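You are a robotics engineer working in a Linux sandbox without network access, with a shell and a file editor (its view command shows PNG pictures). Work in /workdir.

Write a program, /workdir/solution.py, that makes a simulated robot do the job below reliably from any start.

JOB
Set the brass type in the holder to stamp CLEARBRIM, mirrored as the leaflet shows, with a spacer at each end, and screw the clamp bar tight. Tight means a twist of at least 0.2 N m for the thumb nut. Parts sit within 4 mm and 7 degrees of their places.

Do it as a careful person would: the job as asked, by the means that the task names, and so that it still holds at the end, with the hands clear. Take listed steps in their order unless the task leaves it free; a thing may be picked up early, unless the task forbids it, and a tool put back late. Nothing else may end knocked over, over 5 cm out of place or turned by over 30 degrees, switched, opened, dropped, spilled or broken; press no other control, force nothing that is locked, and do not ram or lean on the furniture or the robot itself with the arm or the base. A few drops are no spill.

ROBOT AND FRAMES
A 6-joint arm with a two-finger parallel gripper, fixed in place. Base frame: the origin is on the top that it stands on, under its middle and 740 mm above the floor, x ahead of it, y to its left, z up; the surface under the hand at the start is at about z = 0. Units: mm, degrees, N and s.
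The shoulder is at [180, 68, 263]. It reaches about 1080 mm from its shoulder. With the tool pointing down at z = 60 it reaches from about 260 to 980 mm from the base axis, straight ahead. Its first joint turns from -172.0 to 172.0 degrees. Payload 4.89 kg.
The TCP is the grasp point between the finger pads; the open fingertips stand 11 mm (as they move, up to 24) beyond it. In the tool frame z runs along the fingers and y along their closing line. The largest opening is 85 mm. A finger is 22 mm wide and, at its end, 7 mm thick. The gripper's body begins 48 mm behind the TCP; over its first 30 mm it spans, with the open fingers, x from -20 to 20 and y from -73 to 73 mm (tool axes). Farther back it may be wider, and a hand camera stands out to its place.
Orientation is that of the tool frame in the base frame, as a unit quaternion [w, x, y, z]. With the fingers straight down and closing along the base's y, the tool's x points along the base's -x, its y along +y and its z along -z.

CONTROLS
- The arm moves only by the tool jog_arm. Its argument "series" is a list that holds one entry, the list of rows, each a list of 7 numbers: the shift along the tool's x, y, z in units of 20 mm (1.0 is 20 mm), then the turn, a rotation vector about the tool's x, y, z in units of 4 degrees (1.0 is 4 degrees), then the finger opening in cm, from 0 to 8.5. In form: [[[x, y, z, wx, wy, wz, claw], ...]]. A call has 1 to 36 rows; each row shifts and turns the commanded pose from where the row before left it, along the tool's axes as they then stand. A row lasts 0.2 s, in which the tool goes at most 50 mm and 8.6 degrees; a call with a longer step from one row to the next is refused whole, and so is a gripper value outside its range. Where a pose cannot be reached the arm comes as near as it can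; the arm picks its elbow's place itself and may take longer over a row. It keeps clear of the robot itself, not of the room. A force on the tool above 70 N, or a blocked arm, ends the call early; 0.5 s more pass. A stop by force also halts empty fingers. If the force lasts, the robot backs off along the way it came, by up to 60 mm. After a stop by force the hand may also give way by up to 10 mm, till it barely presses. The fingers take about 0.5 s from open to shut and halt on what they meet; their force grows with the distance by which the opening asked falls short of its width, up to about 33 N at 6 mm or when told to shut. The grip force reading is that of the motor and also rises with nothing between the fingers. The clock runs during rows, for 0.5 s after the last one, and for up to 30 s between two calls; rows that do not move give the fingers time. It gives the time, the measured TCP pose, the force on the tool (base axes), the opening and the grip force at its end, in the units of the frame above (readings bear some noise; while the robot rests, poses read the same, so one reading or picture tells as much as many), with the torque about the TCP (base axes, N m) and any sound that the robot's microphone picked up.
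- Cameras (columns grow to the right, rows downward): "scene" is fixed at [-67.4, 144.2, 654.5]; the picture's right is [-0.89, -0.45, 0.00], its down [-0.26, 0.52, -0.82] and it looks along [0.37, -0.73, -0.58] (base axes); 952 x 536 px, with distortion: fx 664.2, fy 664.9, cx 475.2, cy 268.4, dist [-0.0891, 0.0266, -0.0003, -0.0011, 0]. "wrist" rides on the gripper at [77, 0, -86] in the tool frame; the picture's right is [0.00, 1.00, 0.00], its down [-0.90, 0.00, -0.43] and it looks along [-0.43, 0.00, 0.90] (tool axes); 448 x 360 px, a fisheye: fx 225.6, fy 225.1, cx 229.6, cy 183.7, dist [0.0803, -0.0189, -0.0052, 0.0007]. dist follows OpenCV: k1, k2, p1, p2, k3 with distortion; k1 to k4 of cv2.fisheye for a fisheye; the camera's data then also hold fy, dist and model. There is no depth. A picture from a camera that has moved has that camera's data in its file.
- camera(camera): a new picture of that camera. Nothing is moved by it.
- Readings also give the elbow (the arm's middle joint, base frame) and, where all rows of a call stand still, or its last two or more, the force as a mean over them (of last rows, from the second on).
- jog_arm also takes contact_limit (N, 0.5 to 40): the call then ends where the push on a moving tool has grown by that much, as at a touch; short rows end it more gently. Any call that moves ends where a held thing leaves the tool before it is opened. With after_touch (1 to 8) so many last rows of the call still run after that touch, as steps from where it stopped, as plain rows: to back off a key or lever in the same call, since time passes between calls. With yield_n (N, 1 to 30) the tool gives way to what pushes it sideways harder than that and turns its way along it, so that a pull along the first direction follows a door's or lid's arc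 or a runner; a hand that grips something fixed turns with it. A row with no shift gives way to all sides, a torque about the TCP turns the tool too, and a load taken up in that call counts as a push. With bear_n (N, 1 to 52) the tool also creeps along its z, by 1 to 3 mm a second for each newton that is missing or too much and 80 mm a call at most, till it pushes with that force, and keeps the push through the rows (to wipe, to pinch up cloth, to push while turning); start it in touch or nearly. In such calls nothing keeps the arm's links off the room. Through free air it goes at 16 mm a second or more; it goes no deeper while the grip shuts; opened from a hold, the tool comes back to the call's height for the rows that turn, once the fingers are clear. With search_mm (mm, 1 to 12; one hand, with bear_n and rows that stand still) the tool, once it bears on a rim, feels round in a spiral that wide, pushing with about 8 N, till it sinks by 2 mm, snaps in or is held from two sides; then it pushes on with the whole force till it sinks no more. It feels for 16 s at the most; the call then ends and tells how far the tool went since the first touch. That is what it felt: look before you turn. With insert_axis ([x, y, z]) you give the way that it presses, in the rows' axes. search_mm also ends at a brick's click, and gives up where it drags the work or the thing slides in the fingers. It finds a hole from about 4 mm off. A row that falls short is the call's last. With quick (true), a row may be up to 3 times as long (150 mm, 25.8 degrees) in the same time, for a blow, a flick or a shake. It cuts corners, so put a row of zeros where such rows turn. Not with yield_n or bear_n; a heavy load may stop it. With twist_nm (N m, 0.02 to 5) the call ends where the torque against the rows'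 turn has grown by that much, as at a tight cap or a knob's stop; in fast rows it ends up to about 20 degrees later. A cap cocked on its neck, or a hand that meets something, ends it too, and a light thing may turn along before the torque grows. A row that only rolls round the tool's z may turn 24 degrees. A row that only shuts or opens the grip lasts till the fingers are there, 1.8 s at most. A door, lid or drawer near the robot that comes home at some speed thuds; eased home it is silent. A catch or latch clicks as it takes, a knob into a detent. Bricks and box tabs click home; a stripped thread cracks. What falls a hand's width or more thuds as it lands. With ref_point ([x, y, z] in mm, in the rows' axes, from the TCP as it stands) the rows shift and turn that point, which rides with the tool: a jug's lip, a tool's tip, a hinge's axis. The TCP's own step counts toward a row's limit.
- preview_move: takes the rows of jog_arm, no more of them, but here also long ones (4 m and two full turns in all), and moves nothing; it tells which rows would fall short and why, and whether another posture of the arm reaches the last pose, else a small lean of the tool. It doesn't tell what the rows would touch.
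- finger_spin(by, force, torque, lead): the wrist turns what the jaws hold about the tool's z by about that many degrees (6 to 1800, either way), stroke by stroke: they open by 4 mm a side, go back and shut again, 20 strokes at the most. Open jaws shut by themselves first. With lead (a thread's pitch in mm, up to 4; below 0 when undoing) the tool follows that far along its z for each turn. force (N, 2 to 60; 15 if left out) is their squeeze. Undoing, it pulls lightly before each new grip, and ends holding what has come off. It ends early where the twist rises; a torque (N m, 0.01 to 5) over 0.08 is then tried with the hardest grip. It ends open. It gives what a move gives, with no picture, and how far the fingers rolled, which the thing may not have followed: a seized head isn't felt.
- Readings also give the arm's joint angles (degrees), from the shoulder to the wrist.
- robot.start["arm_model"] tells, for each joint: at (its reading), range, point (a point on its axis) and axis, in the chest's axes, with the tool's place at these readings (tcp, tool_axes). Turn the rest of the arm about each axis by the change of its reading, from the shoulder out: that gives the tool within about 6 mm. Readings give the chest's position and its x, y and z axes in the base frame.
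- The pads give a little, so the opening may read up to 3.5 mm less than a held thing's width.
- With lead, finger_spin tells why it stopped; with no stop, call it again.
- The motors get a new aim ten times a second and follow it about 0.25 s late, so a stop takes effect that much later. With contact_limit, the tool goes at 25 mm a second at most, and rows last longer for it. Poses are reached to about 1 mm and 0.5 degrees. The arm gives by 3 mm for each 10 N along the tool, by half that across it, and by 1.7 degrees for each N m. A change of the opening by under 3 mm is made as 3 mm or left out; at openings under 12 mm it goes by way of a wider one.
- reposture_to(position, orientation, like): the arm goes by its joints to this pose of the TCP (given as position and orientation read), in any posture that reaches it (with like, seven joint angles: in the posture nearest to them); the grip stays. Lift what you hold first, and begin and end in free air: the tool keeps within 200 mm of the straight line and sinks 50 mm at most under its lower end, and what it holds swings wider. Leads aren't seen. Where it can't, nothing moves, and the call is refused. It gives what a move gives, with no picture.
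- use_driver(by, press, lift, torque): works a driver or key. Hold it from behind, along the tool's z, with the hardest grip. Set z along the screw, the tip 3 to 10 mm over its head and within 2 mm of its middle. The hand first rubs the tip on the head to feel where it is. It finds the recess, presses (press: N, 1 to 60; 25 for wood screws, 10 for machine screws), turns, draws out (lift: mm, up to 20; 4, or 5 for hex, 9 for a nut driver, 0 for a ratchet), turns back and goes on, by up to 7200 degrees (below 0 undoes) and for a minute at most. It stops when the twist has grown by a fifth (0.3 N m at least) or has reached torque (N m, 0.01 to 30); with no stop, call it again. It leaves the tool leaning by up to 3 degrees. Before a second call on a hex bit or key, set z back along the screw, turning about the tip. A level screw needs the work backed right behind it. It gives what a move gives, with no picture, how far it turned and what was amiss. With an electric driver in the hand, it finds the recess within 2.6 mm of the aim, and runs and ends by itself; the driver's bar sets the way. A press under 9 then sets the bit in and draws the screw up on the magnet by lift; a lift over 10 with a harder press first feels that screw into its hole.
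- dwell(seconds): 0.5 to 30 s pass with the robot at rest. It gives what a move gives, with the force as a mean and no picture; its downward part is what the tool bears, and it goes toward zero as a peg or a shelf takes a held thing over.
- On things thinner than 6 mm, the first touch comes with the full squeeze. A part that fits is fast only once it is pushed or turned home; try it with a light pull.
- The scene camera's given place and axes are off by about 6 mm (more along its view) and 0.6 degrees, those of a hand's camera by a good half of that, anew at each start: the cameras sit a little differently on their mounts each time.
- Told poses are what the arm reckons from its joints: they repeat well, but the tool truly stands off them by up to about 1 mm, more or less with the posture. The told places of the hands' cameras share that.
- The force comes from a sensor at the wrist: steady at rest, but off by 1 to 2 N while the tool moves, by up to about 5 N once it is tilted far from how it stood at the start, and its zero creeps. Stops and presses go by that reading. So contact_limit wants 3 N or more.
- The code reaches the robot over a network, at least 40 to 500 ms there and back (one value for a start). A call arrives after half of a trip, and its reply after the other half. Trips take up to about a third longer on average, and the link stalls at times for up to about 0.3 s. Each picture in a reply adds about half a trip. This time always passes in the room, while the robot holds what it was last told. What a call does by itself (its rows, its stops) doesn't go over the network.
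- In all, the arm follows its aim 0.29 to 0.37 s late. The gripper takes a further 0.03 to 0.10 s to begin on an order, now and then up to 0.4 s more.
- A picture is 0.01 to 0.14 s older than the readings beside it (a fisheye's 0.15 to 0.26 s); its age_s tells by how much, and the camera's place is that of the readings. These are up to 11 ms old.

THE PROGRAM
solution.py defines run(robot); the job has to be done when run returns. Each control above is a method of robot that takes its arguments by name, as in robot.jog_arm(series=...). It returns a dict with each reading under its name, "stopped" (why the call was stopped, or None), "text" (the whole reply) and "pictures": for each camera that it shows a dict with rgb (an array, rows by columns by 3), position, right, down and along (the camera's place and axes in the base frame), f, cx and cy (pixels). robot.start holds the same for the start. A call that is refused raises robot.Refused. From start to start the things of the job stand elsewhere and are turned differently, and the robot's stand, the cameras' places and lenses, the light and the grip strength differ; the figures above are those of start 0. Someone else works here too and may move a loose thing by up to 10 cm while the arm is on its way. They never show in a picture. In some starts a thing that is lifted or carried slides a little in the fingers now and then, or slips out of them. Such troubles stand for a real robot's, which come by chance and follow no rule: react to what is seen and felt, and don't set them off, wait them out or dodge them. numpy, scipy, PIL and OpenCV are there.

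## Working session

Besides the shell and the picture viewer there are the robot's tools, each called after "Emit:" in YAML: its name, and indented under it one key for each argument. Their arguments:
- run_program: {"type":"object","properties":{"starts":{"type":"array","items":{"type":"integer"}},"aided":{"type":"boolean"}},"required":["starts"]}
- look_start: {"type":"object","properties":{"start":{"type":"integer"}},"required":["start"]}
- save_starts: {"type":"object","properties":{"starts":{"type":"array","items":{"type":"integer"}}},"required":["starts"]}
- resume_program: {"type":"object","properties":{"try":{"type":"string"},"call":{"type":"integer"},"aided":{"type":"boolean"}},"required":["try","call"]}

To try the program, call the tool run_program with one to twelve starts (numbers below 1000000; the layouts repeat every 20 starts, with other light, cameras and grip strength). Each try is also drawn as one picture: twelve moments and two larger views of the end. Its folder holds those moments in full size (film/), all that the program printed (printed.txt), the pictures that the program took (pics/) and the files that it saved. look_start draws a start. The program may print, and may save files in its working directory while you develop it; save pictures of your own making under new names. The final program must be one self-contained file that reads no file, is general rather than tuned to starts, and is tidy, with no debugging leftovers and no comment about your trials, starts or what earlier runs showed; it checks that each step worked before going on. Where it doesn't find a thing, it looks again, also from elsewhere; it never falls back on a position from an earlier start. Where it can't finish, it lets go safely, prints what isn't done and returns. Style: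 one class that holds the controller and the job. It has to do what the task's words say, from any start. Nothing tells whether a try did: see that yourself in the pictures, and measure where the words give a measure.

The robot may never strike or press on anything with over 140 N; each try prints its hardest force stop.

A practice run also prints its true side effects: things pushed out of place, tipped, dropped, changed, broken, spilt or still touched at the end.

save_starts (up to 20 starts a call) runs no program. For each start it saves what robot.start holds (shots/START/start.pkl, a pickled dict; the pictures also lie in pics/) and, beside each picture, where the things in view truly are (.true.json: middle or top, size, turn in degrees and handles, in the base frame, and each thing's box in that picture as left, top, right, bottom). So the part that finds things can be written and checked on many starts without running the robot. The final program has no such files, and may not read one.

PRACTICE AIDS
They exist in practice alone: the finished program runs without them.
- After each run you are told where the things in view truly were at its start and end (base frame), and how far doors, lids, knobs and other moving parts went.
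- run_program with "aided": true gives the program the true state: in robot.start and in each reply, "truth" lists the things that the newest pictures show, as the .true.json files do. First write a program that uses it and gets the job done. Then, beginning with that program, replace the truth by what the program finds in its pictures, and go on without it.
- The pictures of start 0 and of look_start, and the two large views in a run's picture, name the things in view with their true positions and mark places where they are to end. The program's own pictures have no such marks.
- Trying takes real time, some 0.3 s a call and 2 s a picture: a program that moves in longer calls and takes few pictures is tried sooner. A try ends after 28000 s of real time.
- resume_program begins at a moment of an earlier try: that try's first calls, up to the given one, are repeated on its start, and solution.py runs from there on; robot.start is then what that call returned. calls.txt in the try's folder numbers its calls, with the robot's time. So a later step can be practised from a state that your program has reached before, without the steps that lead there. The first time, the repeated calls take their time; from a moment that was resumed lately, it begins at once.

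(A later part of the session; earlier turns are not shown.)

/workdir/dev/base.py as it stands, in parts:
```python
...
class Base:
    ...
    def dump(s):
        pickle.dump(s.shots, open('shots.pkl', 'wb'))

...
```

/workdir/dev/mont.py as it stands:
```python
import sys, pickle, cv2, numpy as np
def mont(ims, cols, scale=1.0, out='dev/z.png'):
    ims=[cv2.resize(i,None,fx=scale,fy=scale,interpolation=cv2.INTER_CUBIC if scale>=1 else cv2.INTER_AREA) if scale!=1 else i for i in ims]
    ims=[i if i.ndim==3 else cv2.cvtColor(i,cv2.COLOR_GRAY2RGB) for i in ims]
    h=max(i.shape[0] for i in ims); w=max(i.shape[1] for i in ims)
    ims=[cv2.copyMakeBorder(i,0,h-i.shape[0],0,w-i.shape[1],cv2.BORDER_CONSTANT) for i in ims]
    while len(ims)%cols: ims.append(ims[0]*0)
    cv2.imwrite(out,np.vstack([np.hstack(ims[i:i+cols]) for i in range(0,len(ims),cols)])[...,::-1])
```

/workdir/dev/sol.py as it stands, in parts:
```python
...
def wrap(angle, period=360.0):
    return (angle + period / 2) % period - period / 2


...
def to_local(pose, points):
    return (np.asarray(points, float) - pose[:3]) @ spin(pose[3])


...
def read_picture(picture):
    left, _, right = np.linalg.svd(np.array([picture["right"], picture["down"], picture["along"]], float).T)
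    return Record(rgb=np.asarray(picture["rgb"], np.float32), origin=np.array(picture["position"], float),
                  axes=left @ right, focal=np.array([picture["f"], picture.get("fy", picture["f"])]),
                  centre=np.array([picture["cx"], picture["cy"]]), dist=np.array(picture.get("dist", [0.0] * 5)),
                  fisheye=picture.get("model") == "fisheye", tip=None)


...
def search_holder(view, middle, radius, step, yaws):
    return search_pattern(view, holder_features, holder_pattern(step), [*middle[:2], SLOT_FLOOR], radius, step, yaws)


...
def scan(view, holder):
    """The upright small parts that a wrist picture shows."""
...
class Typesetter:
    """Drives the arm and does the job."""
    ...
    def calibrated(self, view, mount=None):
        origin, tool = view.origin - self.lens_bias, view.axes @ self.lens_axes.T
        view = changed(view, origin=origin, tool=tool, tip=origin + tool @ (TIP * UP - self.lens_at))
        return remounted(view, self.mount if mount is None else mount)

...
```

Emit:
run_program:
  starts: [6,14,15,4,23,8]

```text
start 6: the program ran to its end; ended at 49 s after 37 calls; force stops 0; side effects: none; picture: runs/010_start6/film.png
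truly, at the start (base frame, mm): end spacer middle [544.0, -749.0, 10.0], turned 68.0 degrees; letter c type middle [191.0, -385.0, 12.0], turned -80.0 degrees; letter l type middle [423.0, -761.0, 12.0], turned -16.0 degrees; letter e type middle [284.0, -800.0, 12.0], turned -93.0 degrees; letter a type middle [389.0, -888.0, 12.0], turned -98.0 degrees; letter r type middle [281.0, -473.0, 12.0], turned 131.0 degrees; letter b type middle [371.0, -531.0, 12.0], turned -92.0 degrees; letter r type middle [149.0, -320.0, 12.0], turned 54.0 degrees; letter i type middle [453.0, -701.0, 12.0], turned -83.0 degrees; letter m type middle [304.0, -518.0, 12.0], turned -57.0 degrees; end spacer middle [72.0, -347.0, 10.0], turned -49.0 degrees; clamp bar middle [397.0, -415.0, 6.0], turned -26.0 degrees; thumb nut middle [259.0, -749.0, 7.0], turned -19.0 degrees; thumb nut middle [436.0, -603.0, 7.0], turned -11.0 degrees; letter p type middle [390.0, -581.0, 12.0], turned 131.0 degrees
truly, at the end (base frame, mm): end spacer middle [544.0, -749.0, 10.0], turned 68.0 degrees; letter l type middle [423.0, -761.0, 12.0], turned -16.0 degrees; letter e type middle [284.0, -800.0, 12.0], turned -93.0 degrees; letter a type middle [389.0, -888.0, 12.0], turned -98.0 degrees; letter r type middle [281.0, -473.0, 12.0], turned 131.0 degrees; letter b type middle [371.0, -531.0, 12.0], turned -92.0 degrees; letter i type middle [453.0, -701.0, 12.0], turned -83.0 degrees; letter m type middle [304.0, -518.0, 12.0], turned -57.0 degrees; clamp bar middle [397.0, -415.0, 6.0], turned -26.0 degrees; thumb nut middle [259.0, -749.0, 7.0], turned -19.0 degrees; thumb nut middle [436.0, -603.0, 7.0], turned -11.0 degrees; leaflet middle [190.0, -907.0, 133.0], turned 133.0 degrees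; sample lids carton middle [590.0, -1050.0, 30.0], turned 130.0 degrees; letter p type middle [390.0, -581.0, 12.0], turned 131.0 degrees

start 14: the program ran to its end; ended at 47 s after 37 calls; force stops 0; side effects: none; picture: runs/010_start14/film.png
truly, at the start (base frame, mm): end spacer middle [708.0, -287.0, 10.0], turned -46.0 degrees; letter c type middle [438.0, -296.0, 12.0], turned 39.0 degrees; letter l type middle [736.0, -219.0, 12.0], turned -134.0 degrees; letter e type middle [790.0, -170.0, 12.0], turned 133.0 degrees; letter a type middle [766.0, -342.0, 12.0], turned 16.0 degrees; letter r type middle [382.0, -173.0, 12.0], turned 164.0 degrees; letter b type middle [575.0, -173.0, 12.0], turned 31.0 degrees; letter r type middle [263.0, -161.0, 12.0], turned -23.0 degrees; letter i type middle [699.0, -142.0, 12.0], turned 50.0 degrees; letter m type middle [519.0, -131.0, 12.0], turned -157.0 degrees; end spacer middle [202.0, -184.0, 10.0], turned -150.0 degrees; clamp bar middle [576.0, 7.0, 6.0], turned -37.0 degrees; thumb nut middle [348.0, -59.0, 7.0], turned -106.0 degrees; thumb nut middle [767.0, -90.0, 7.0], turned -64.0 degrees; letter p type middle [637.0, -135.0, 12.0], turned 176.0 degrees; letter t type middle [325.0, -195.0, 12.0], turned -180.0 degrees
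truly, at the end (base frame, mm): end spacer middle [708.0, -287.0, 10.0], turned -46.0 degrees; letter c type middle [438.0, -296.0, 12.0], turned 39.0 degrees; letter l type middle [736.0, -219.0, 12.0], turned -134.0 degrees; letter e type middle [790.0, -170.0, 12.0], turned 133.0 degrees; letter a type middle [766.0, -342.0, 12.0], turned 16.0 degrees; letter b type middle [575.0, -173.0, 12.0], turned 31.0 degrees; letter i type middle [699.0, -142.0, 12.0], turned 50.0 degrees; letter m type middle [519.0, -131.0, 12.0], turned -157.0 degrees; clamp bar middle [576.0, 7.0, 6.0], turned -37.0 degrees; thumb nut middle [348.0, -59.0, 7.0], turned -106.0 degrees; thumb nut middle [767.0, -90.0, 7.0], turned -64.0 degrees; leaflet middle [691.0, -533.0, 133.0], turned 178.0 degrees; sample lids carton middle [1110.0, -325.0, 30.0], turned 175.0 degrees; letter p type middle [637.0, -135.0, 12.0], turned 176.0 degrees

start 15: the program ran to its end; ended at 48 s after 37 calls; force stops 0; side effects: none; picture: runs/010_start15/film.png
truly, at the start (base frame, mm): end spacer middle [957.0, -260.0, 10.0], turned -58.0 degrees; letter c type middle [459.0, -43.0, 12.0], turned -102.0 degrees; letter l type middle [804.0, -150.0, 12.0], turned -160.0 degrees; letter e type middle [831.0, -342.0, 12.0], turned -82.0 degrees; letter a type middle [896.0, -299.0, 12.0], turned 59.0 degrees; letter r type middle [560.0, -167.0, 12.0], turned 38.0 degrees; letter b type middle [620.0, -118.0, 12.0], turned -160.0 degrees; letter r type middle [403.0, -246.0, 12.0], turned -179.0 degrees; letter i type middle [744.0, -159.0, 12.0], turned 165.0 degrees; letter m type middle [576.0, -122.0, 12.0], turned -114.0 degrees; end spacer middle [336.0, -364.0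, 10.0], turned -84.0 degrees; clamp bar middle [662.0, -50.0, 6.0], turned -7.0 degrees; thumb nut middle [440.0, -172.0, 7.0], turned 104.0 degrees; thumb nut middle [911.0, -135.0, 7.0], turned -123.0 degrees; letter t type middle [375.0, -195.0, 12.0], turned -180.0 degrees; letter p type middle [687.0, -135.0, 12.0], turned 176.0 degrees
truly, at the end (base frame, mm): end spacer middle [957.0, -260.0, 10.0], turned -58.0 degrees; letter c type middle [459.0, -43.0, 12.0], turned -102.0 degrees; letter l type middle [804.0, -150.0, 12.0], turned -160.0 degrees; letter e type middle [831.0, -342.0, 12.0], turned -82.0 degrees; letter a type middle [896.0, -299.0, 12.0], turned 59.0 degrees; letter r type middle [560.0, -167.0, 12.0], turned 38.0 degrees; letter b type middle [620.0, -118.0, 12.0], turned -160.0 degrees; letter r type middle [403.0, -246.0, 12.0], turned -179.0 degrees; letter i type middle [744.0, -159.0, 12.0], turned 165.0 degrees; letter m type middle [576.0, -122.0, 12.0], turned -114.0 degrees; end spacer middle [336.0, -364.0, 10.0], turned -84.0 degrees; clamp bar middle [662.0, -50.0, 6.0], turned -7.0 degrees; thumb nut middle [440.0, -172.0, 7.0], turned 104.0 degrees; thumb nut middle [911.0, -135.0, 7.0], turned -123.0 degrees; leaflet middle [736.0, -534.0, 133.0], turned -179.0 degrees; sample lids carton middle [1160.0, -325.0, 30.0], turned 175.0 degrees

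start 4: the program ran to its end; ended at 49 s after 37 calls; force stops 0; side effects: none; picture: runs/010_start4/film.png
truly, at the start (base frame, mm): end spacer middle [217.0, 822.0, 10.0], turned -84.0 degrees; letter c type middle [33.0, 413.0, 12.0], turned -68.0 degrees; letter l type middle [60.0, 791.0, 12.0], turned 63.0 degrees; letter e type middle [55.0, 845.0, 12.0], turned -155.0 degrees; letter a type middle [244.0, 866.0, 12.0], turned -117.0 degrees; letter r type middle [74.0, 509.0, 12.0], turned -144.0 degrees; letter b type middle [27.0, 557.0, 12.0], turned -92.0 degrees; letter r type middle [187.0, 437.0, 12.0], turned 94.0 degrees; letter i type middle [116.0, 799.0, 12.0], turned 62.0 degrees; letter m type middle [24.0, 502.0, 12.0], turned -91.0 degrees; end spacer middle [169.0, 340.0, 10.0], turned 167.0 degrees; clamp bar middle [-36.0, 544.0, 6.0], turned -98.0 degrees; thumb nut middle [277.0, 582.0, 7.0], turned -47.0 degrees; thumb nut middle [-5.0, 812.0, 7.0], turned 91.0 degrees; proof card middle [359.0, 370.0, 72.0], turned -90.0 degrees; leaflet middle [429.0, 772.0, 133.0], turned -90.0 degrees
truly, at the end (base frame, mm): end spacer middle [217.0, 822.0, 10.0], turned -84.0 degrees; letter c type middle [33.0, 413.0, 12.0], turned -68.0 degrees; letter l type middle [60.0, 791.0, 12.0], turned 63.0 degrees; letter e type middle [55.0, 845.0, 12.0], turned -155.0 degrees; letter a type middle [244.0, 866.0, 12.0], turned -117.0 degrees; letter r type middle [74.0, 509.0, 12.0], turned -144.0 degrees; letter b type middle [27.0, 557.0, 12.0], turned -92.0 degrees; letter r type middle [187.0, 437.0, 12.0], turned 94.0 degrees; letter i type middle [116.0, 799.0, 12.0], turned 62.0 degrees; letter m type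 middle [24.0, 502.0, 12.0], turned -91.0 degrees; clamp bar middle [-36.0, 544.0, 6.0], turned -98.0 degrees; thumb nut middle [277.0, 582.0, 7.0], turned -47.0 degrees; thumb nut middle [-5.0, 812.0, 7.0], turned 91.0 degrees; leaflet middle [429.0, 772.0, 133.0], turned -90.0 degrees; sample lids carton middle [225.0, 1160.0, 30.0], turned -95.0 degrees; letter p type middle [35.0, 687.0, 12.0], turned -94.0 degrees

start 23: the program ran to its end; ended at 53 s after 37 calls; force stops 0; side effects: none; picture: runs/010_start23/film.png
truly, at the start (base frame, mm): end spacer middle [556.0, -765.0, 10.0], turned 173.0 degrees; letter c type middle [233.0, -408.0, 12.0], turned 162.0 degrees; letter l type middle [417.0, -736.0, 12.0], turned -64.0 degrees; letter e type middle [321.0, -755.0, 12.0], turned 125.0 degrees; letter a type middle [345.0, -837.0, 12.0], turned 21.0 degrees; letter r type middle [322.0, -485.0, 12.0], turned 30.0 degrees; letter b type middle [263.0, -484.0, 12.0], turned 159.0 degrees; letter r type middle [208.0, -455.0, 12.0], turned 73.0 degrees; letter i type middle [288.0, -780.0, 12.0], turned -76.0 degrees; letter m type middle [300.0, -527.0, 12.0], turned 145.0 degrees; end spacer middle [65.0, -528.0, 10.0], turned 169.0 degrees; clamp bar middle [388.0, -377.0, 6.0], turned 142.0 degrees; thumb nut middle [178.0, -280.0, 7.0], turned -58.0 degrees; thumb nut middle [533.0, -645.0, 7.0], turned -79.0 degrees; letter t type middle [127.0, -403.0, 12.0], turned 135.0 degrees; letter p type middle [390.0, -581.0, 12.0], turned 131.0 degrees
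truly, at the end (base frame, mm): end spacer middle [556.0, -765.0, 10.0], turned 173.0 degrees; letter c type middle [233.0, -408.0, 12.0], turned 162.0 degrees; letter l type middle [417.0, -736.0, 12.0], turned -64.0 degrees; letter e type middle [321.0, -755.0, 12.0], turned 125.0 degrees; letter a type middle [345.0, -837.0, 12.0], turned 21.0 degrees; letter r type middle [322.0, -485.0, 12.0], turned 30.0 degrees; letter b type middle [263.0, -484.0, 12.0], turned 159.0 degrees; letter r type middle [208.0, -455.0, 12.0], turned 73.0 degrees; letter i type middle [288.0, -780.0, 12.0], turned -76.0 degrees; letter m type middle [300.0, -527.0, 12.0], turned 145.0 degrees; end spacer middle [65.0, -528.0, 10.0], turned 169.0 degrees; clamp bar middle [388.0, -377.0, 6.0], turned 142.0 degrees; thumb nut middle [533.0, -645.0, 7.0], turned -79.0 degrees; leaflet middle [198.0, -883.0, 133.0], turned 136.0 degrees; sample lids carton middle [590.0, -1050.0, 30.0], turned 130.0 degrees; letter p type middle [390.0, -581.0, 12.0], turned 131.0 degrees

start 8: the program ran to its end; ended at 59 s after 37 calls; force stops 0; side effects: none; picture: runs/010_start8/film.png
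truly, at the start (base frame, mm): end spacer middle [822.0, -134.0, 10.0], turned 178.0 degrees; letter c type middle [435.0, -162.0, 12.0], turned 69.0 degrees; letter l type middle [787.0, -211.0, 12.0], turned 127.0 degrees; letter e type middle [782.0, -128.0, 12.0], turned -48.0 degrees; letter a type middle [784.0, -284.0, 12.0], turned 30.0 degrees; letter r type middle [613.0, -120.0, 12.0], turned -177.0 degrees; letter b type middle [640.0, -166.0, 12.0], turned 3.0 degrees; letter r type middle [553.0, -292.0, 12.0], turned -119.0 degrees; letter i type middle [865.0, -195.0, 12.0], turned 0.0 degrees; letter m type middle [572.0, -151.0, 12.0], turned 158.0 degrees; end spacer middle [300.0, -57.0, 10.0], turned 4.0 degrees; clamp bar middle [557.0, -21.0, 6.0], turned 8.0 degrees; thumb nut middle [271.0, -324.0, 7.0], turned 39.0 degrees; thumb nut middle [939.0, -161.0, 7.0], turned -130.0 degrees
truly, at the end (base frame, mm): end spacer middle [822.0, -134.0, 10.0], turned 178.0 degrees; letter c type middle [435.0, -162.0, 12.0], turned 69.0 degrees; letter l type middle [787.0, -211.0, 12.0], turned 127.0 degrees; letter e type middle [782.0, -128.0, 12.0], turned -48.0 degrees; letter a type middle [784.0, -284.0, 12.0], turned 30.0 degrees; letter r type middle [613.0, -120.0, 12.0], turned -177.0 degrees; letter b type middle [640.0, -166.0, 12.0], turned 3.0 degrees; letter r type middle [553.0, -292.0, 12.0], turned -119.0 degrees; letter i type middle [865.0, -195.0, 12.0], turned 0.0 degrees; letter m type middle [572.0, -151.0, 12.0], turned 158.0 degrees; end spacer middle [300.0, -57.0, 10.0], turned 4.0 degrees; clamp bar middle [557.0, -21.0, 6.0], turned 8.0 degrees; thumb nut middle [939.0, -161.0, 7.0], turned -130.0 degrees; leaflet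 middle [793.0, -427.0, 133.0], turned -180.0 degrees; sample lids carton middle [1160.0, -325.0, 30.0], turned 175.0 degrees; letter p type middle [687.0, -135.0, 12.0], turned 176.0 degrees
```

```bash
cd /workdir; for s in 6 14 15 4 23 8; do echo == $s; grep -v '^   #' runs/010_start$s/log.txt | cut -c1-200 | grep -v '^>' ; done; python3 - <<'E'
import sys,pickle; sys.path.insert(0,'dev')
from mont import mont
r=pickle.load(open('runs/010_start8/rec.pkl','rb'))
print(len(r['views']))
mont([v['rgb'] for v in r['views']],5,0.7)
E
```

```text
== 6
< find_holder None
< fit_lens None
< fit_mount 0.91
< calibrate [<> <> <> <> <> <>]
< work None
holder [ 260.49 -587.76    0.    135.06] mount [ 1.64  0.82 -5.13  0.11  0.01  0.1 ] bias [-0.95  1.51 -0.15] at [ 76.88   0.04 -84.84] cpu 3.339500252
== 14
< find_holder None
< fit_lens None
< fit_mount 0.90
< calibrate [<> <> <> <> <> <>]
< work None
holder [ 550.01 -230.89    0.    180.05] mount [ 0.66 -0.16  6.64 -0.11 -0.17  0.12] bias [-0.78  1.4   0.01] at [ 76.95   0.12 -85.02] cpu 3.153547205
== 15
< find_holder None
< fit_lens None
< fit_mount 0.91
< calibrate [<> <> <> <> <> <>]
< work None
holder [ 600.05 -230.79    0.    179.94] mount [ 0.12 -0.64  2.02  0.14  0.22 -0.11] bias [-0.67 -1.25  0.05] at [ 76.7    0.   -85.22] cpu 3.372342616
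== 4
< find_holder None
< fit_lens None
< fit_mount 0.96
< calibrate [<> <> <> <> <> <>]
< work None
holder [131.41 599.73   0.   269.95] mount [ 1.7   0.92 -7.17  0.06  0.25  0.09] bias [-0.88 -1.28  0.04] at [ 76.82  -0.08 -84.92] cpu 3.149172443
== 23
< find_holder None
< fit_lens None
< fit_mount 0.94
< calibrate [<> <> <> <> <> <>]
< work None
holder [ 265.43 -582.51    0.    134.96] mount [ 0.43 -3.31 -0.45 -0.7  -0.23 -0.12] bias [-1.02 -1.3  -0.04] at [ 76.83  -0.11 -84.98] cpu 3.353252459
== 8
< find_holder None
< fit_lens None
< fit_mount 0.96
< calibrate [<> <> <> <> <> <>]
< work None
holder [ 600.38 -235.26    0.    180.01] mount [-1.12  0.77 -1.61 -0.23 -0.07  0.07] bias [ 1.54 -0.48  0.  ] at [ 76.8   -0.02 -84.93] cpu 3.331682413
17
```

View /workdir/dev/z.png

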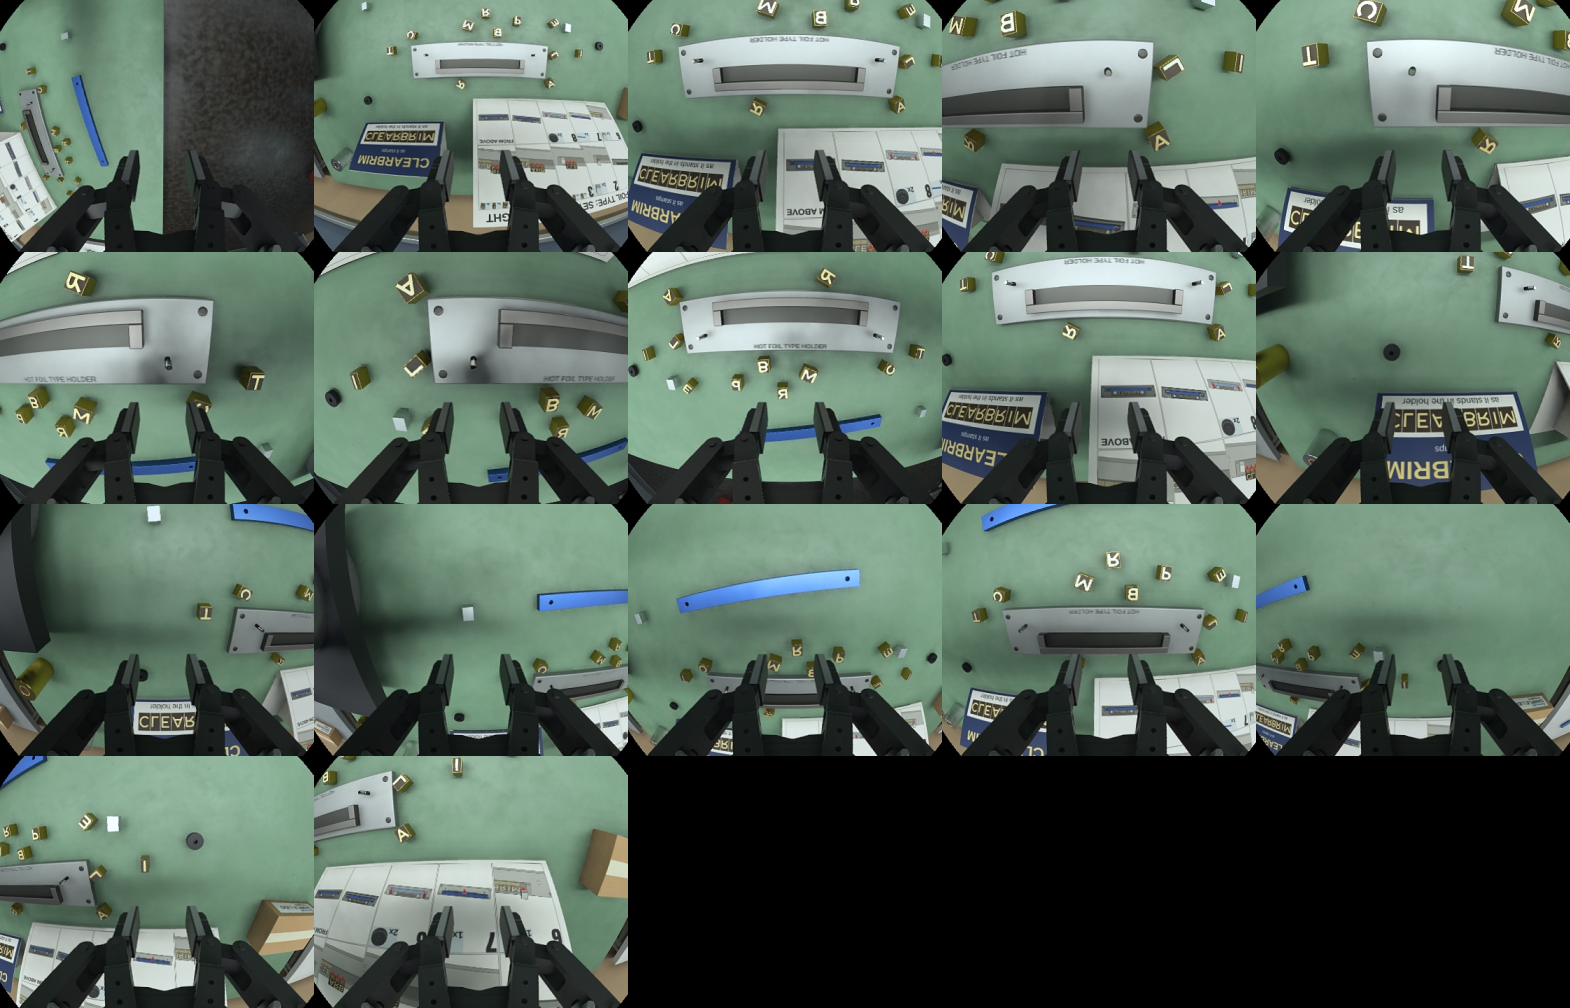

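```bash
cd /workdir; cat > dev/off.py <<'E'
import sys,pickle,json,glob,importlib.util,numpy as np
sys.path.insert(0,'/workdir/dev')
np.set_printoptions(suppress=True,precision=2,linewidth=220)
import sol
from sol import *
from mont import mont
def load(run):
    r=pickle.load(open('/workdir/runs/%s/rec.pkl'%run,'rb'))
    job=Typesetter.__new__(Typesetter); vars(job).update(r['state'])
    views=[job.calibrated(Record(**{**v,'rgb':v['rgb'].astype(np.float32)})) for v in r['views']]
    return job,views,r
def truth(start):
    out={}
    for cam in ('scene','wrist'):
        for t in json.load(open('/workdir/shots/%d/pics/000_%s.true.json'%(start%20,cam)))['things']:
            n=t['name']; k={'end spacer':'spacer','thumb nut':'nut','clamp bar':'bar'}.get(n, n[7].upper() if n.startswith('letter') else None)
            if k and 'centre' in t: out[(k,tuple(t['centre']))]=Record(kind=k,pose=np.array([*t['centre'][:2],0,t['yaw']]))
    return list(out.values())
E
cat > dev/t5.py <<'E'
from off import *
import time
rows=[]
for run in sys.argv[1:]:
    job,views,r=load(run); tr=truth(int(run.split('start')[1]))
    for i,v in enumerate(views[2:],2):
        t0=time.process_time(); things=scan(v,job.holder); dt=time.process_time()-t0
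        for t in things:
            near=min(tr,key=lambda u:np.linalg.norm(u.pose[:2]-t.pose[:2])); d=np.linalg.norm(near.pose[:2]-t.pose[:2])
            per={'nut':1e-6,'spacer':180,'I':180}.get(t.kind,360)
            ok=near.kind==t.kind and d<4 and abs(wrap(near.pose[3]-t.pose[3],per))<8 and t.pose[2]<5
            rows.append(dict(run=run,view=i,kind=t.kind,ok=ok,near=near.kind,d=d,dyaw=wrap(near.pose[3]-t.pose[3],per),score=t.score,pose=t.pose,local=to_local(job.holder,t.pose[:3]),dist=np.linalg.norm(v.origin-t.pose[:3]),slant=np.degrees(np.arctan2(np.linalg.norm(v.origin[:2]-t.pose[:2]),v.origin[2]-22)),**t.looks))
    print(run,dt)
pickle.dump(rows,open('/workdir/dev/rows.pkl','wb'))
E
cd dev; time python3 t5.py 009_start0 010_start6 010_start14 010_start15 010_start4 010_start23 010_start8
```

```text
009_start0 2.554050754000002
010_start6 2.1240529419999916
010_start14 1.9659782680000006
010_start15 2.1116987629999926
010_start4 2.023235320000026
010_start23 3.359022854000017
010_start8 3.4407616549999602
real	4m48.195s
user	4m47.680s
sys	0m0.648s
```

```bash
cd /workdir/dev; cat > t6.py <<'E'
import pickle,numpy as np
np.set_printoptions(suppress=True,precision=2,linewidth=220)
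rows=pickle.load(open('rows.pkl','rb'))
q=lambda a: np.percentile(a,[0,2,10,50,90,98,100]) if len(a) else None
for name,sel in (('letters',lambda r:len(r['kind'])==1),('nut',lambda r:r['kind']=='nut'),('spacer',lambda r:r['kind']=='spacer')):
    good=[r for r in rows if sel(r) and r['ok']]; bad=[r for r in rows if sel(r) and not r['ok'] and r['d']>16]
    wrong=[r for r in rows if sel(r) and not r['ok'] and r['d']<=16]
    print(name,len(good),len(bad),len(wrong))
    for k in ['score','d','dyaw','slant']+[k for k in good[0] if k not in('run view kind ok near d dyaw score pose local dist slant'.split())]:
        print('  ',k,'good',q([r[k] for r in good]),'| bad',q([r[k] for r in bad if r['score']>0.6]),'| wrong',q([r[k] for r in wrong if r['score']>0.6]))
E
python3 t6.py
```

```text
letters 175 13420 2060
   score good [0.79 0.89 0.91 0.95 0.98 0.98 0.99] | bad [0.6  0.6  0.62 0.68 0.83 0.89 0.98] | wrong [0.6  0.6  0.62 0.7  0.85 0.94 0.98]
   d good [0.1  0.18 0.42 0.94 1.99 3.93 4.  ] | bad [ 16.    18.2   24.92  66.83 108.33 149.03 263.47] | wrong [ 0.13  1.09  2.96  7.55 13.92 15.55 16.  ]
   dyaw good [-7.81 -6.   -4.85  0.95  4.64  6.94  7.96] | bad [-180.   -170.92 -128.83   -2.18  140.89  171.13  179.98] | wrong [-179.81 -177.05 -129.98    2.04  160.08  176.06  179.92]
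   slant good [ 4.96  8.94 17.24 32.84 42.51 44.18 46.47] | bad [ 0.76  4.39 10.98 28.3  40.01 43.95 48.  ] | wrong [ 0.95  7.36 14.1  30.69 42.   45.11 47.57]
   contrast good [0.38 0.58 0.69 0.83 1.   1.1  1.42] | bad [0.14 0.24 0.29 0.46 0.7  0.94 1.5 ] | wrong [0.23 0.29 0.36 0.56 0.8  0.92 1.17]
   red good [0.22 0.23 0.24 0.27 0.3  0.31 0.32] | bad [-0.25 -0.13  0.07  0.18  0.22  0.24  0.31] | wrong [-0.13  0.05  0.09  0.2   0.28  0.3   0.32]
   rim good [0.27 0.29 0.32 0.36 0.41 0.44 0.46] | bad [-0.76 -0.48  0.    0.04  0.23  0.36  0.61] | wrong [-0.51 -0.02 -0.01  0.22  0.44  0.55  0.63]
   yellow good [0.   0.08 0.15 0.32 0.4  0.42 0.46] | bad [-0.92 -0.73  0.    0.02  0.07  0.18  0.56] | wrong [-0.8  -0.04 -0.02  0.19  0.39  0.43  0.66]
nut 14 288 255
   score good [0.41 0.42 0.47 0.82 0.96 0.99 1.  ] | bad [0.61 0.61 0.61 0.61 0.61 0.61 0.61] | wrong [0.61 0.61 0.61 0.64 0.8  0.85 0.86]
   d good [0.45 0.46 0.5  1.27 3.66 3.72 3.73] | bad [59.1 59.1 59.1 59.1 59.1 59.1 59.1] | wrong [ 3.99  4.01  4.1   5.73  7.45 13.27 14.73]
   dyaw good [-0. -0. -0. -0.  0.  0.  0.] | bad [0. 0. 0. 0. 0. 0. 0.] | wrong [-0. -0. -0. -0.  0.  0.  0.]
   slant good [ 6.66  8.07 12.74 25.17 35.74 39.56 40.84] | bad [42.28 42.28 42.28 42.28 42.28 42.28 42.28] | wrong [18.09 18.25 18.89 39.02 42.77 45.01 45.57]
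   light good [-1.16 -1.14 -1.09 -0.73 -0.17 -0.15 -0.15] | bad [-0.27 -0.27 -0.27 -0.27 -0.27 -0.27 -0.27] | wrong [-1.3  -1.25 -1.04 -0.57 -0.3  -0.15 -0.12]
   spread good [0.02 0.02 0.02 0.04 0.06 0.21 0.26] | bad [0.43 0.43 0.43 0.43 0.43 0.43 0.43] | wrong [0.02 0.02 0.04 0.31 0.33 0.42 0.45]
   red good [0.17 0.17 0.2  0.22 0.22 0.23 0.23] | bad [-0.15 -0.15 -0.15 -0.15 -0.15 -0.15 -0.15] | wrong [0.14 0.15 0.19 0.24 0.28 0.31 0.31]
   blue good [0.2  0.2  0.21 0.23 0.23 0.24 0.24] | bad [0.36 0.36 0.36 0.36 0.36 0.36 0.36] | wrong [-0.58 -0.56 -0.51 -0.42  0.24  0.24  0.24]
spacer 24 1352 648
   score good [0.83 0.86 1.   1.   1.   1.   1.  ] | bad [0.61 0.61 0.61 0.69 0.92 1.   1.  ] | wrong [0.61 0.61 0.61 0.72 0.89 1.   1.  ]
   d good [0.14 0.17 0.26 0.91 1.92 2.88 3.5 ] | bad [ 16.18  16.7   25.38  83.01 119.6  193.2  224.54] | wrong [ 0.1   0.44  1.21  4.82 13.73 15.29 15.87]
   dyaw good [-1.04 -0.94 -0.73 -0.02  1.08  1.23  1.3 ] | bad [-89.87 -83.   -59.97  -2.5   60.27  86.25  89.17] | wrong [-89.82 -89.12 -16.67  -0.06  10.93  89.08  89.89]
   slant good [ 7.49  8.15  9.85 24.29 41.59 44.1  45.89] | bad [ 7.68 12.01 21.11 32.93 43.58 45.46 47.36] | wrong [ 3.56  9.21 17.6  34.01 42.32 44.71 47.03]
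   light good [0.2  0.21 0.28 0.65 0.8  0.82 0.83] | bad [-1.25 -0.96 -0.71 -0.    0.27  0.41  0.52] | wrong [-1.06 -0.85 -0.68 -0.05  0.31  0.48  0.84]
   spread good [0.   0.   0.   0.02 0.03 0.04 0.05] | bad [0.01 0.02 0.06 0.3  0.45 0.53 0.63] | wrong [0.   0.04 0.09 0.36 0.45 0.54 0.66]
   red good [0.16 0.16 0.17 0.18 0.21 0.24 0.25] | bad [-0.22 -0.2  -0.16  0.23  0.25  0.29  0.36] | wrong [0.16 0.19 0.23 0.27 0.31 0.32 0.33]
   blue good [0.18 0.18 0.18 0.19 0.23 0.25 0.25] | bad [-0.82 -0.79 -0.64  0.16  0.62  0.73  0.75] | wrong [-0.86 -0.79 -0.66 -0.11  0.04  0.17  0.23]
```

```bash
cd /workdir/dev; cat > t7.py <<'E'
from off import *
out={}
for s in range(20):
    st=pickle.load(open('/workdir/shots/%d/start.pkl'%s,'rb'))
    scene=read_picture(st['pictures']['scene'])
    middle = scene.origin - scene.axes[:, 2] * scene.origin[2] / scene.axes[2, 2]
    sc,h=search_holder(scene,middle,700,4,range(0,360,4))
    if s==14: h=np.array([550,-231,0,180.])
    h[3]=round(h[3]/45)*45
    names={}
    for cam in ('scene','wrist'):
        for t in json.load(open('/workdir/shots/%d/pics/000_%s.true.json'%(s,cam)))['things']:
            if 'centre' in t and not any(k in t['name'] for k in('letter','spacer','nut','clamp')): names[t['name']]=(to_local(h,t['centre']).round().astype(int).tolist(),t.get('size'),round(wrap(t['yaw']-h[3])),t.get('tilt'))
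    back=sorted([(to_local(h,t.pose[:3])[:2].round().astype(int).tolist(),t.kind) for t in truth(s)],key=lambda a:-a[0][1])[:3]
    print(s,h,{k[:7]:v for k,v in names.items()},back)
E
python3 t7.py
```

```text
0 [ 234.19 -606.3     0.    270.  ] {'leaflet': ([-185, 288, 133], [420.0, 193.0, 265.0], -8, 0)} [([-288, 97], 'spacer'), ([-153, 82], 'A'), ([271, 72], 'nut')]
1 [ 558.38 -242.78    0.    180.  ] {'proof c': ([238, 216, 72], [260.0, 123.0, 144.0], 0, 0)} [([302, 112], 'nut'), ([-238, 103], 'A'), ([-342, 94], 'nut')]
2 [ 592.48 -242.17    0.    180.  ] {'proof c': ([222, 217, 72], [260.0, 123.0, 144.0], 0, 0)} [([-116, 117], 'E'), ([295, 94], 'spacer'), ([215, 68], 'nut')]
3 [ 269.69 -591.96    0.    135.  ] {} [([-227, 120], 'A'), ([-146, 120], 'I'), ([190, 100], 'spacer')]
4 [130.53 596.98   0.   270.  ] {'proof c': ([227, 228, 72], [260.0, 123.0, 144.0], 0, 0), 'leaflet': ([-175, 298, 133], [420.0, 193.0, 265.0], 0, 0)} [([15, 146], 'nut'), ([-269, 113], 'A'), ([-225, 86], 'spacer')]
5 [ 602.05 -227.89    0.    180.  ] {} [([-158, 99], 'spacer'), ([-243, 96], 'A'), ([228, 46], 'nut')]
6 [ 271.78 -592.62    0.    135.  ] {} [([-155, 138], 'E'), ([-292, 126], 'A'), ([-102, 120], 'nut')]
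7 [ 269.69 -564.96    0.    270.  ] {'leaflet': ([-191, 255, 133], [420.0, 193.0, 265.0], 4, 0)} [([258, 147], 'spacer'), ([-166, 99], 'A'), ([139, 98], 'R')]
8 [ 587.55 -229.77    0.    180.  ] {} [([317, 94], 'nut'), ([35, 62], 'R'), ([-196, 54], 'A')]
9 [ 554.81 -176.59    0.    180.  ] {} [([-266, 117], 'spacer'), ([-108, 108], 'A'), ([141, 84], 'R')]
10 [ 610.21 -198.85    0.    180.  ] {} [([178, 69], 'R'), ([16, 59], 'nut'), ([-175, 32], 'A')]
11 [ 566.48 -234.27    0.    180.  ] {} [([187, 82], 'R'), ([-302, 81], 'spacer'), ([-102, 75], 'A')]
12 [ 570.7  -260.37    0.    180.  ] {'proof c': ([251, 249, 72], [260.0, 123.0, 144.0], 0, 0)} [([-279, 151], 'spacer'), ([123, 138], 'R'), ([252, 131], 'spacer')]
13 [ 505.67 -284.41    0.    180.  ] {} [([-77, 169], 'A'), ([30, 111], 'nut'), ([189, 107], 'nut')]
14 [ 550. -231.    0.  180.] {} [([-216, 111], 'A'), ([112, 65], 'C'), ([-158, 56], 'spacer')]
15 [ 595.37 -229.54    0.    180.  ] {} [([259, 134], 'spacer'), ([-236, 112], 'E'), ([-301, 69], 'A')]
16 [ 541.82 -185.99    0.    180.  ] {'proof c': ([222, 223, 72], [260.0, 123.0, 144.0], 0, 0), 'leaflet': ([-161, 306, 133], [420.0, 193.0, 265.0], -2, 0)} [([-15, 89], 'nut'), ([368, 80], 'nut'), ([-135, 64], 'A')]
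17 [ 598.44 -187.32    0.    180.  ] {} [([-93, 118], 'A'), ([-107, 72], 'E'), ([157, 61], 'nut')]
18 [ 601.41 -243.59    0.    180.  ] {'proof c': ([231, 215, 72], [260.0, 123.0, 144.0], 0, 0)} [([241, 90], 'nut'), ([47, 63], 'nut'), ([-100, 57], 'E')]
19 [ 553.74 -283.08    0.    180.  ] {} [([-300, 108], 'spacer'), ([247, 106], 'R'), ([3, 81], 'nut')]
```

```bash
cd /workdir/dev; cat > t8.py <<'E'
from off import *
ims=[]
for run,idx in (('010_start8',(9,10,16)),('010_start15',(9,10,16)),('010_start4',(9,10,16)),('010_start6',(9,10,16))):
    job,views,r=load(run)
    ims+= [views[i].rgb.astype(np.uint8) for i in idx]
mont(ims,3,0.9,'z.png')
E
python3 t8.py
```

```text
(no output)
```

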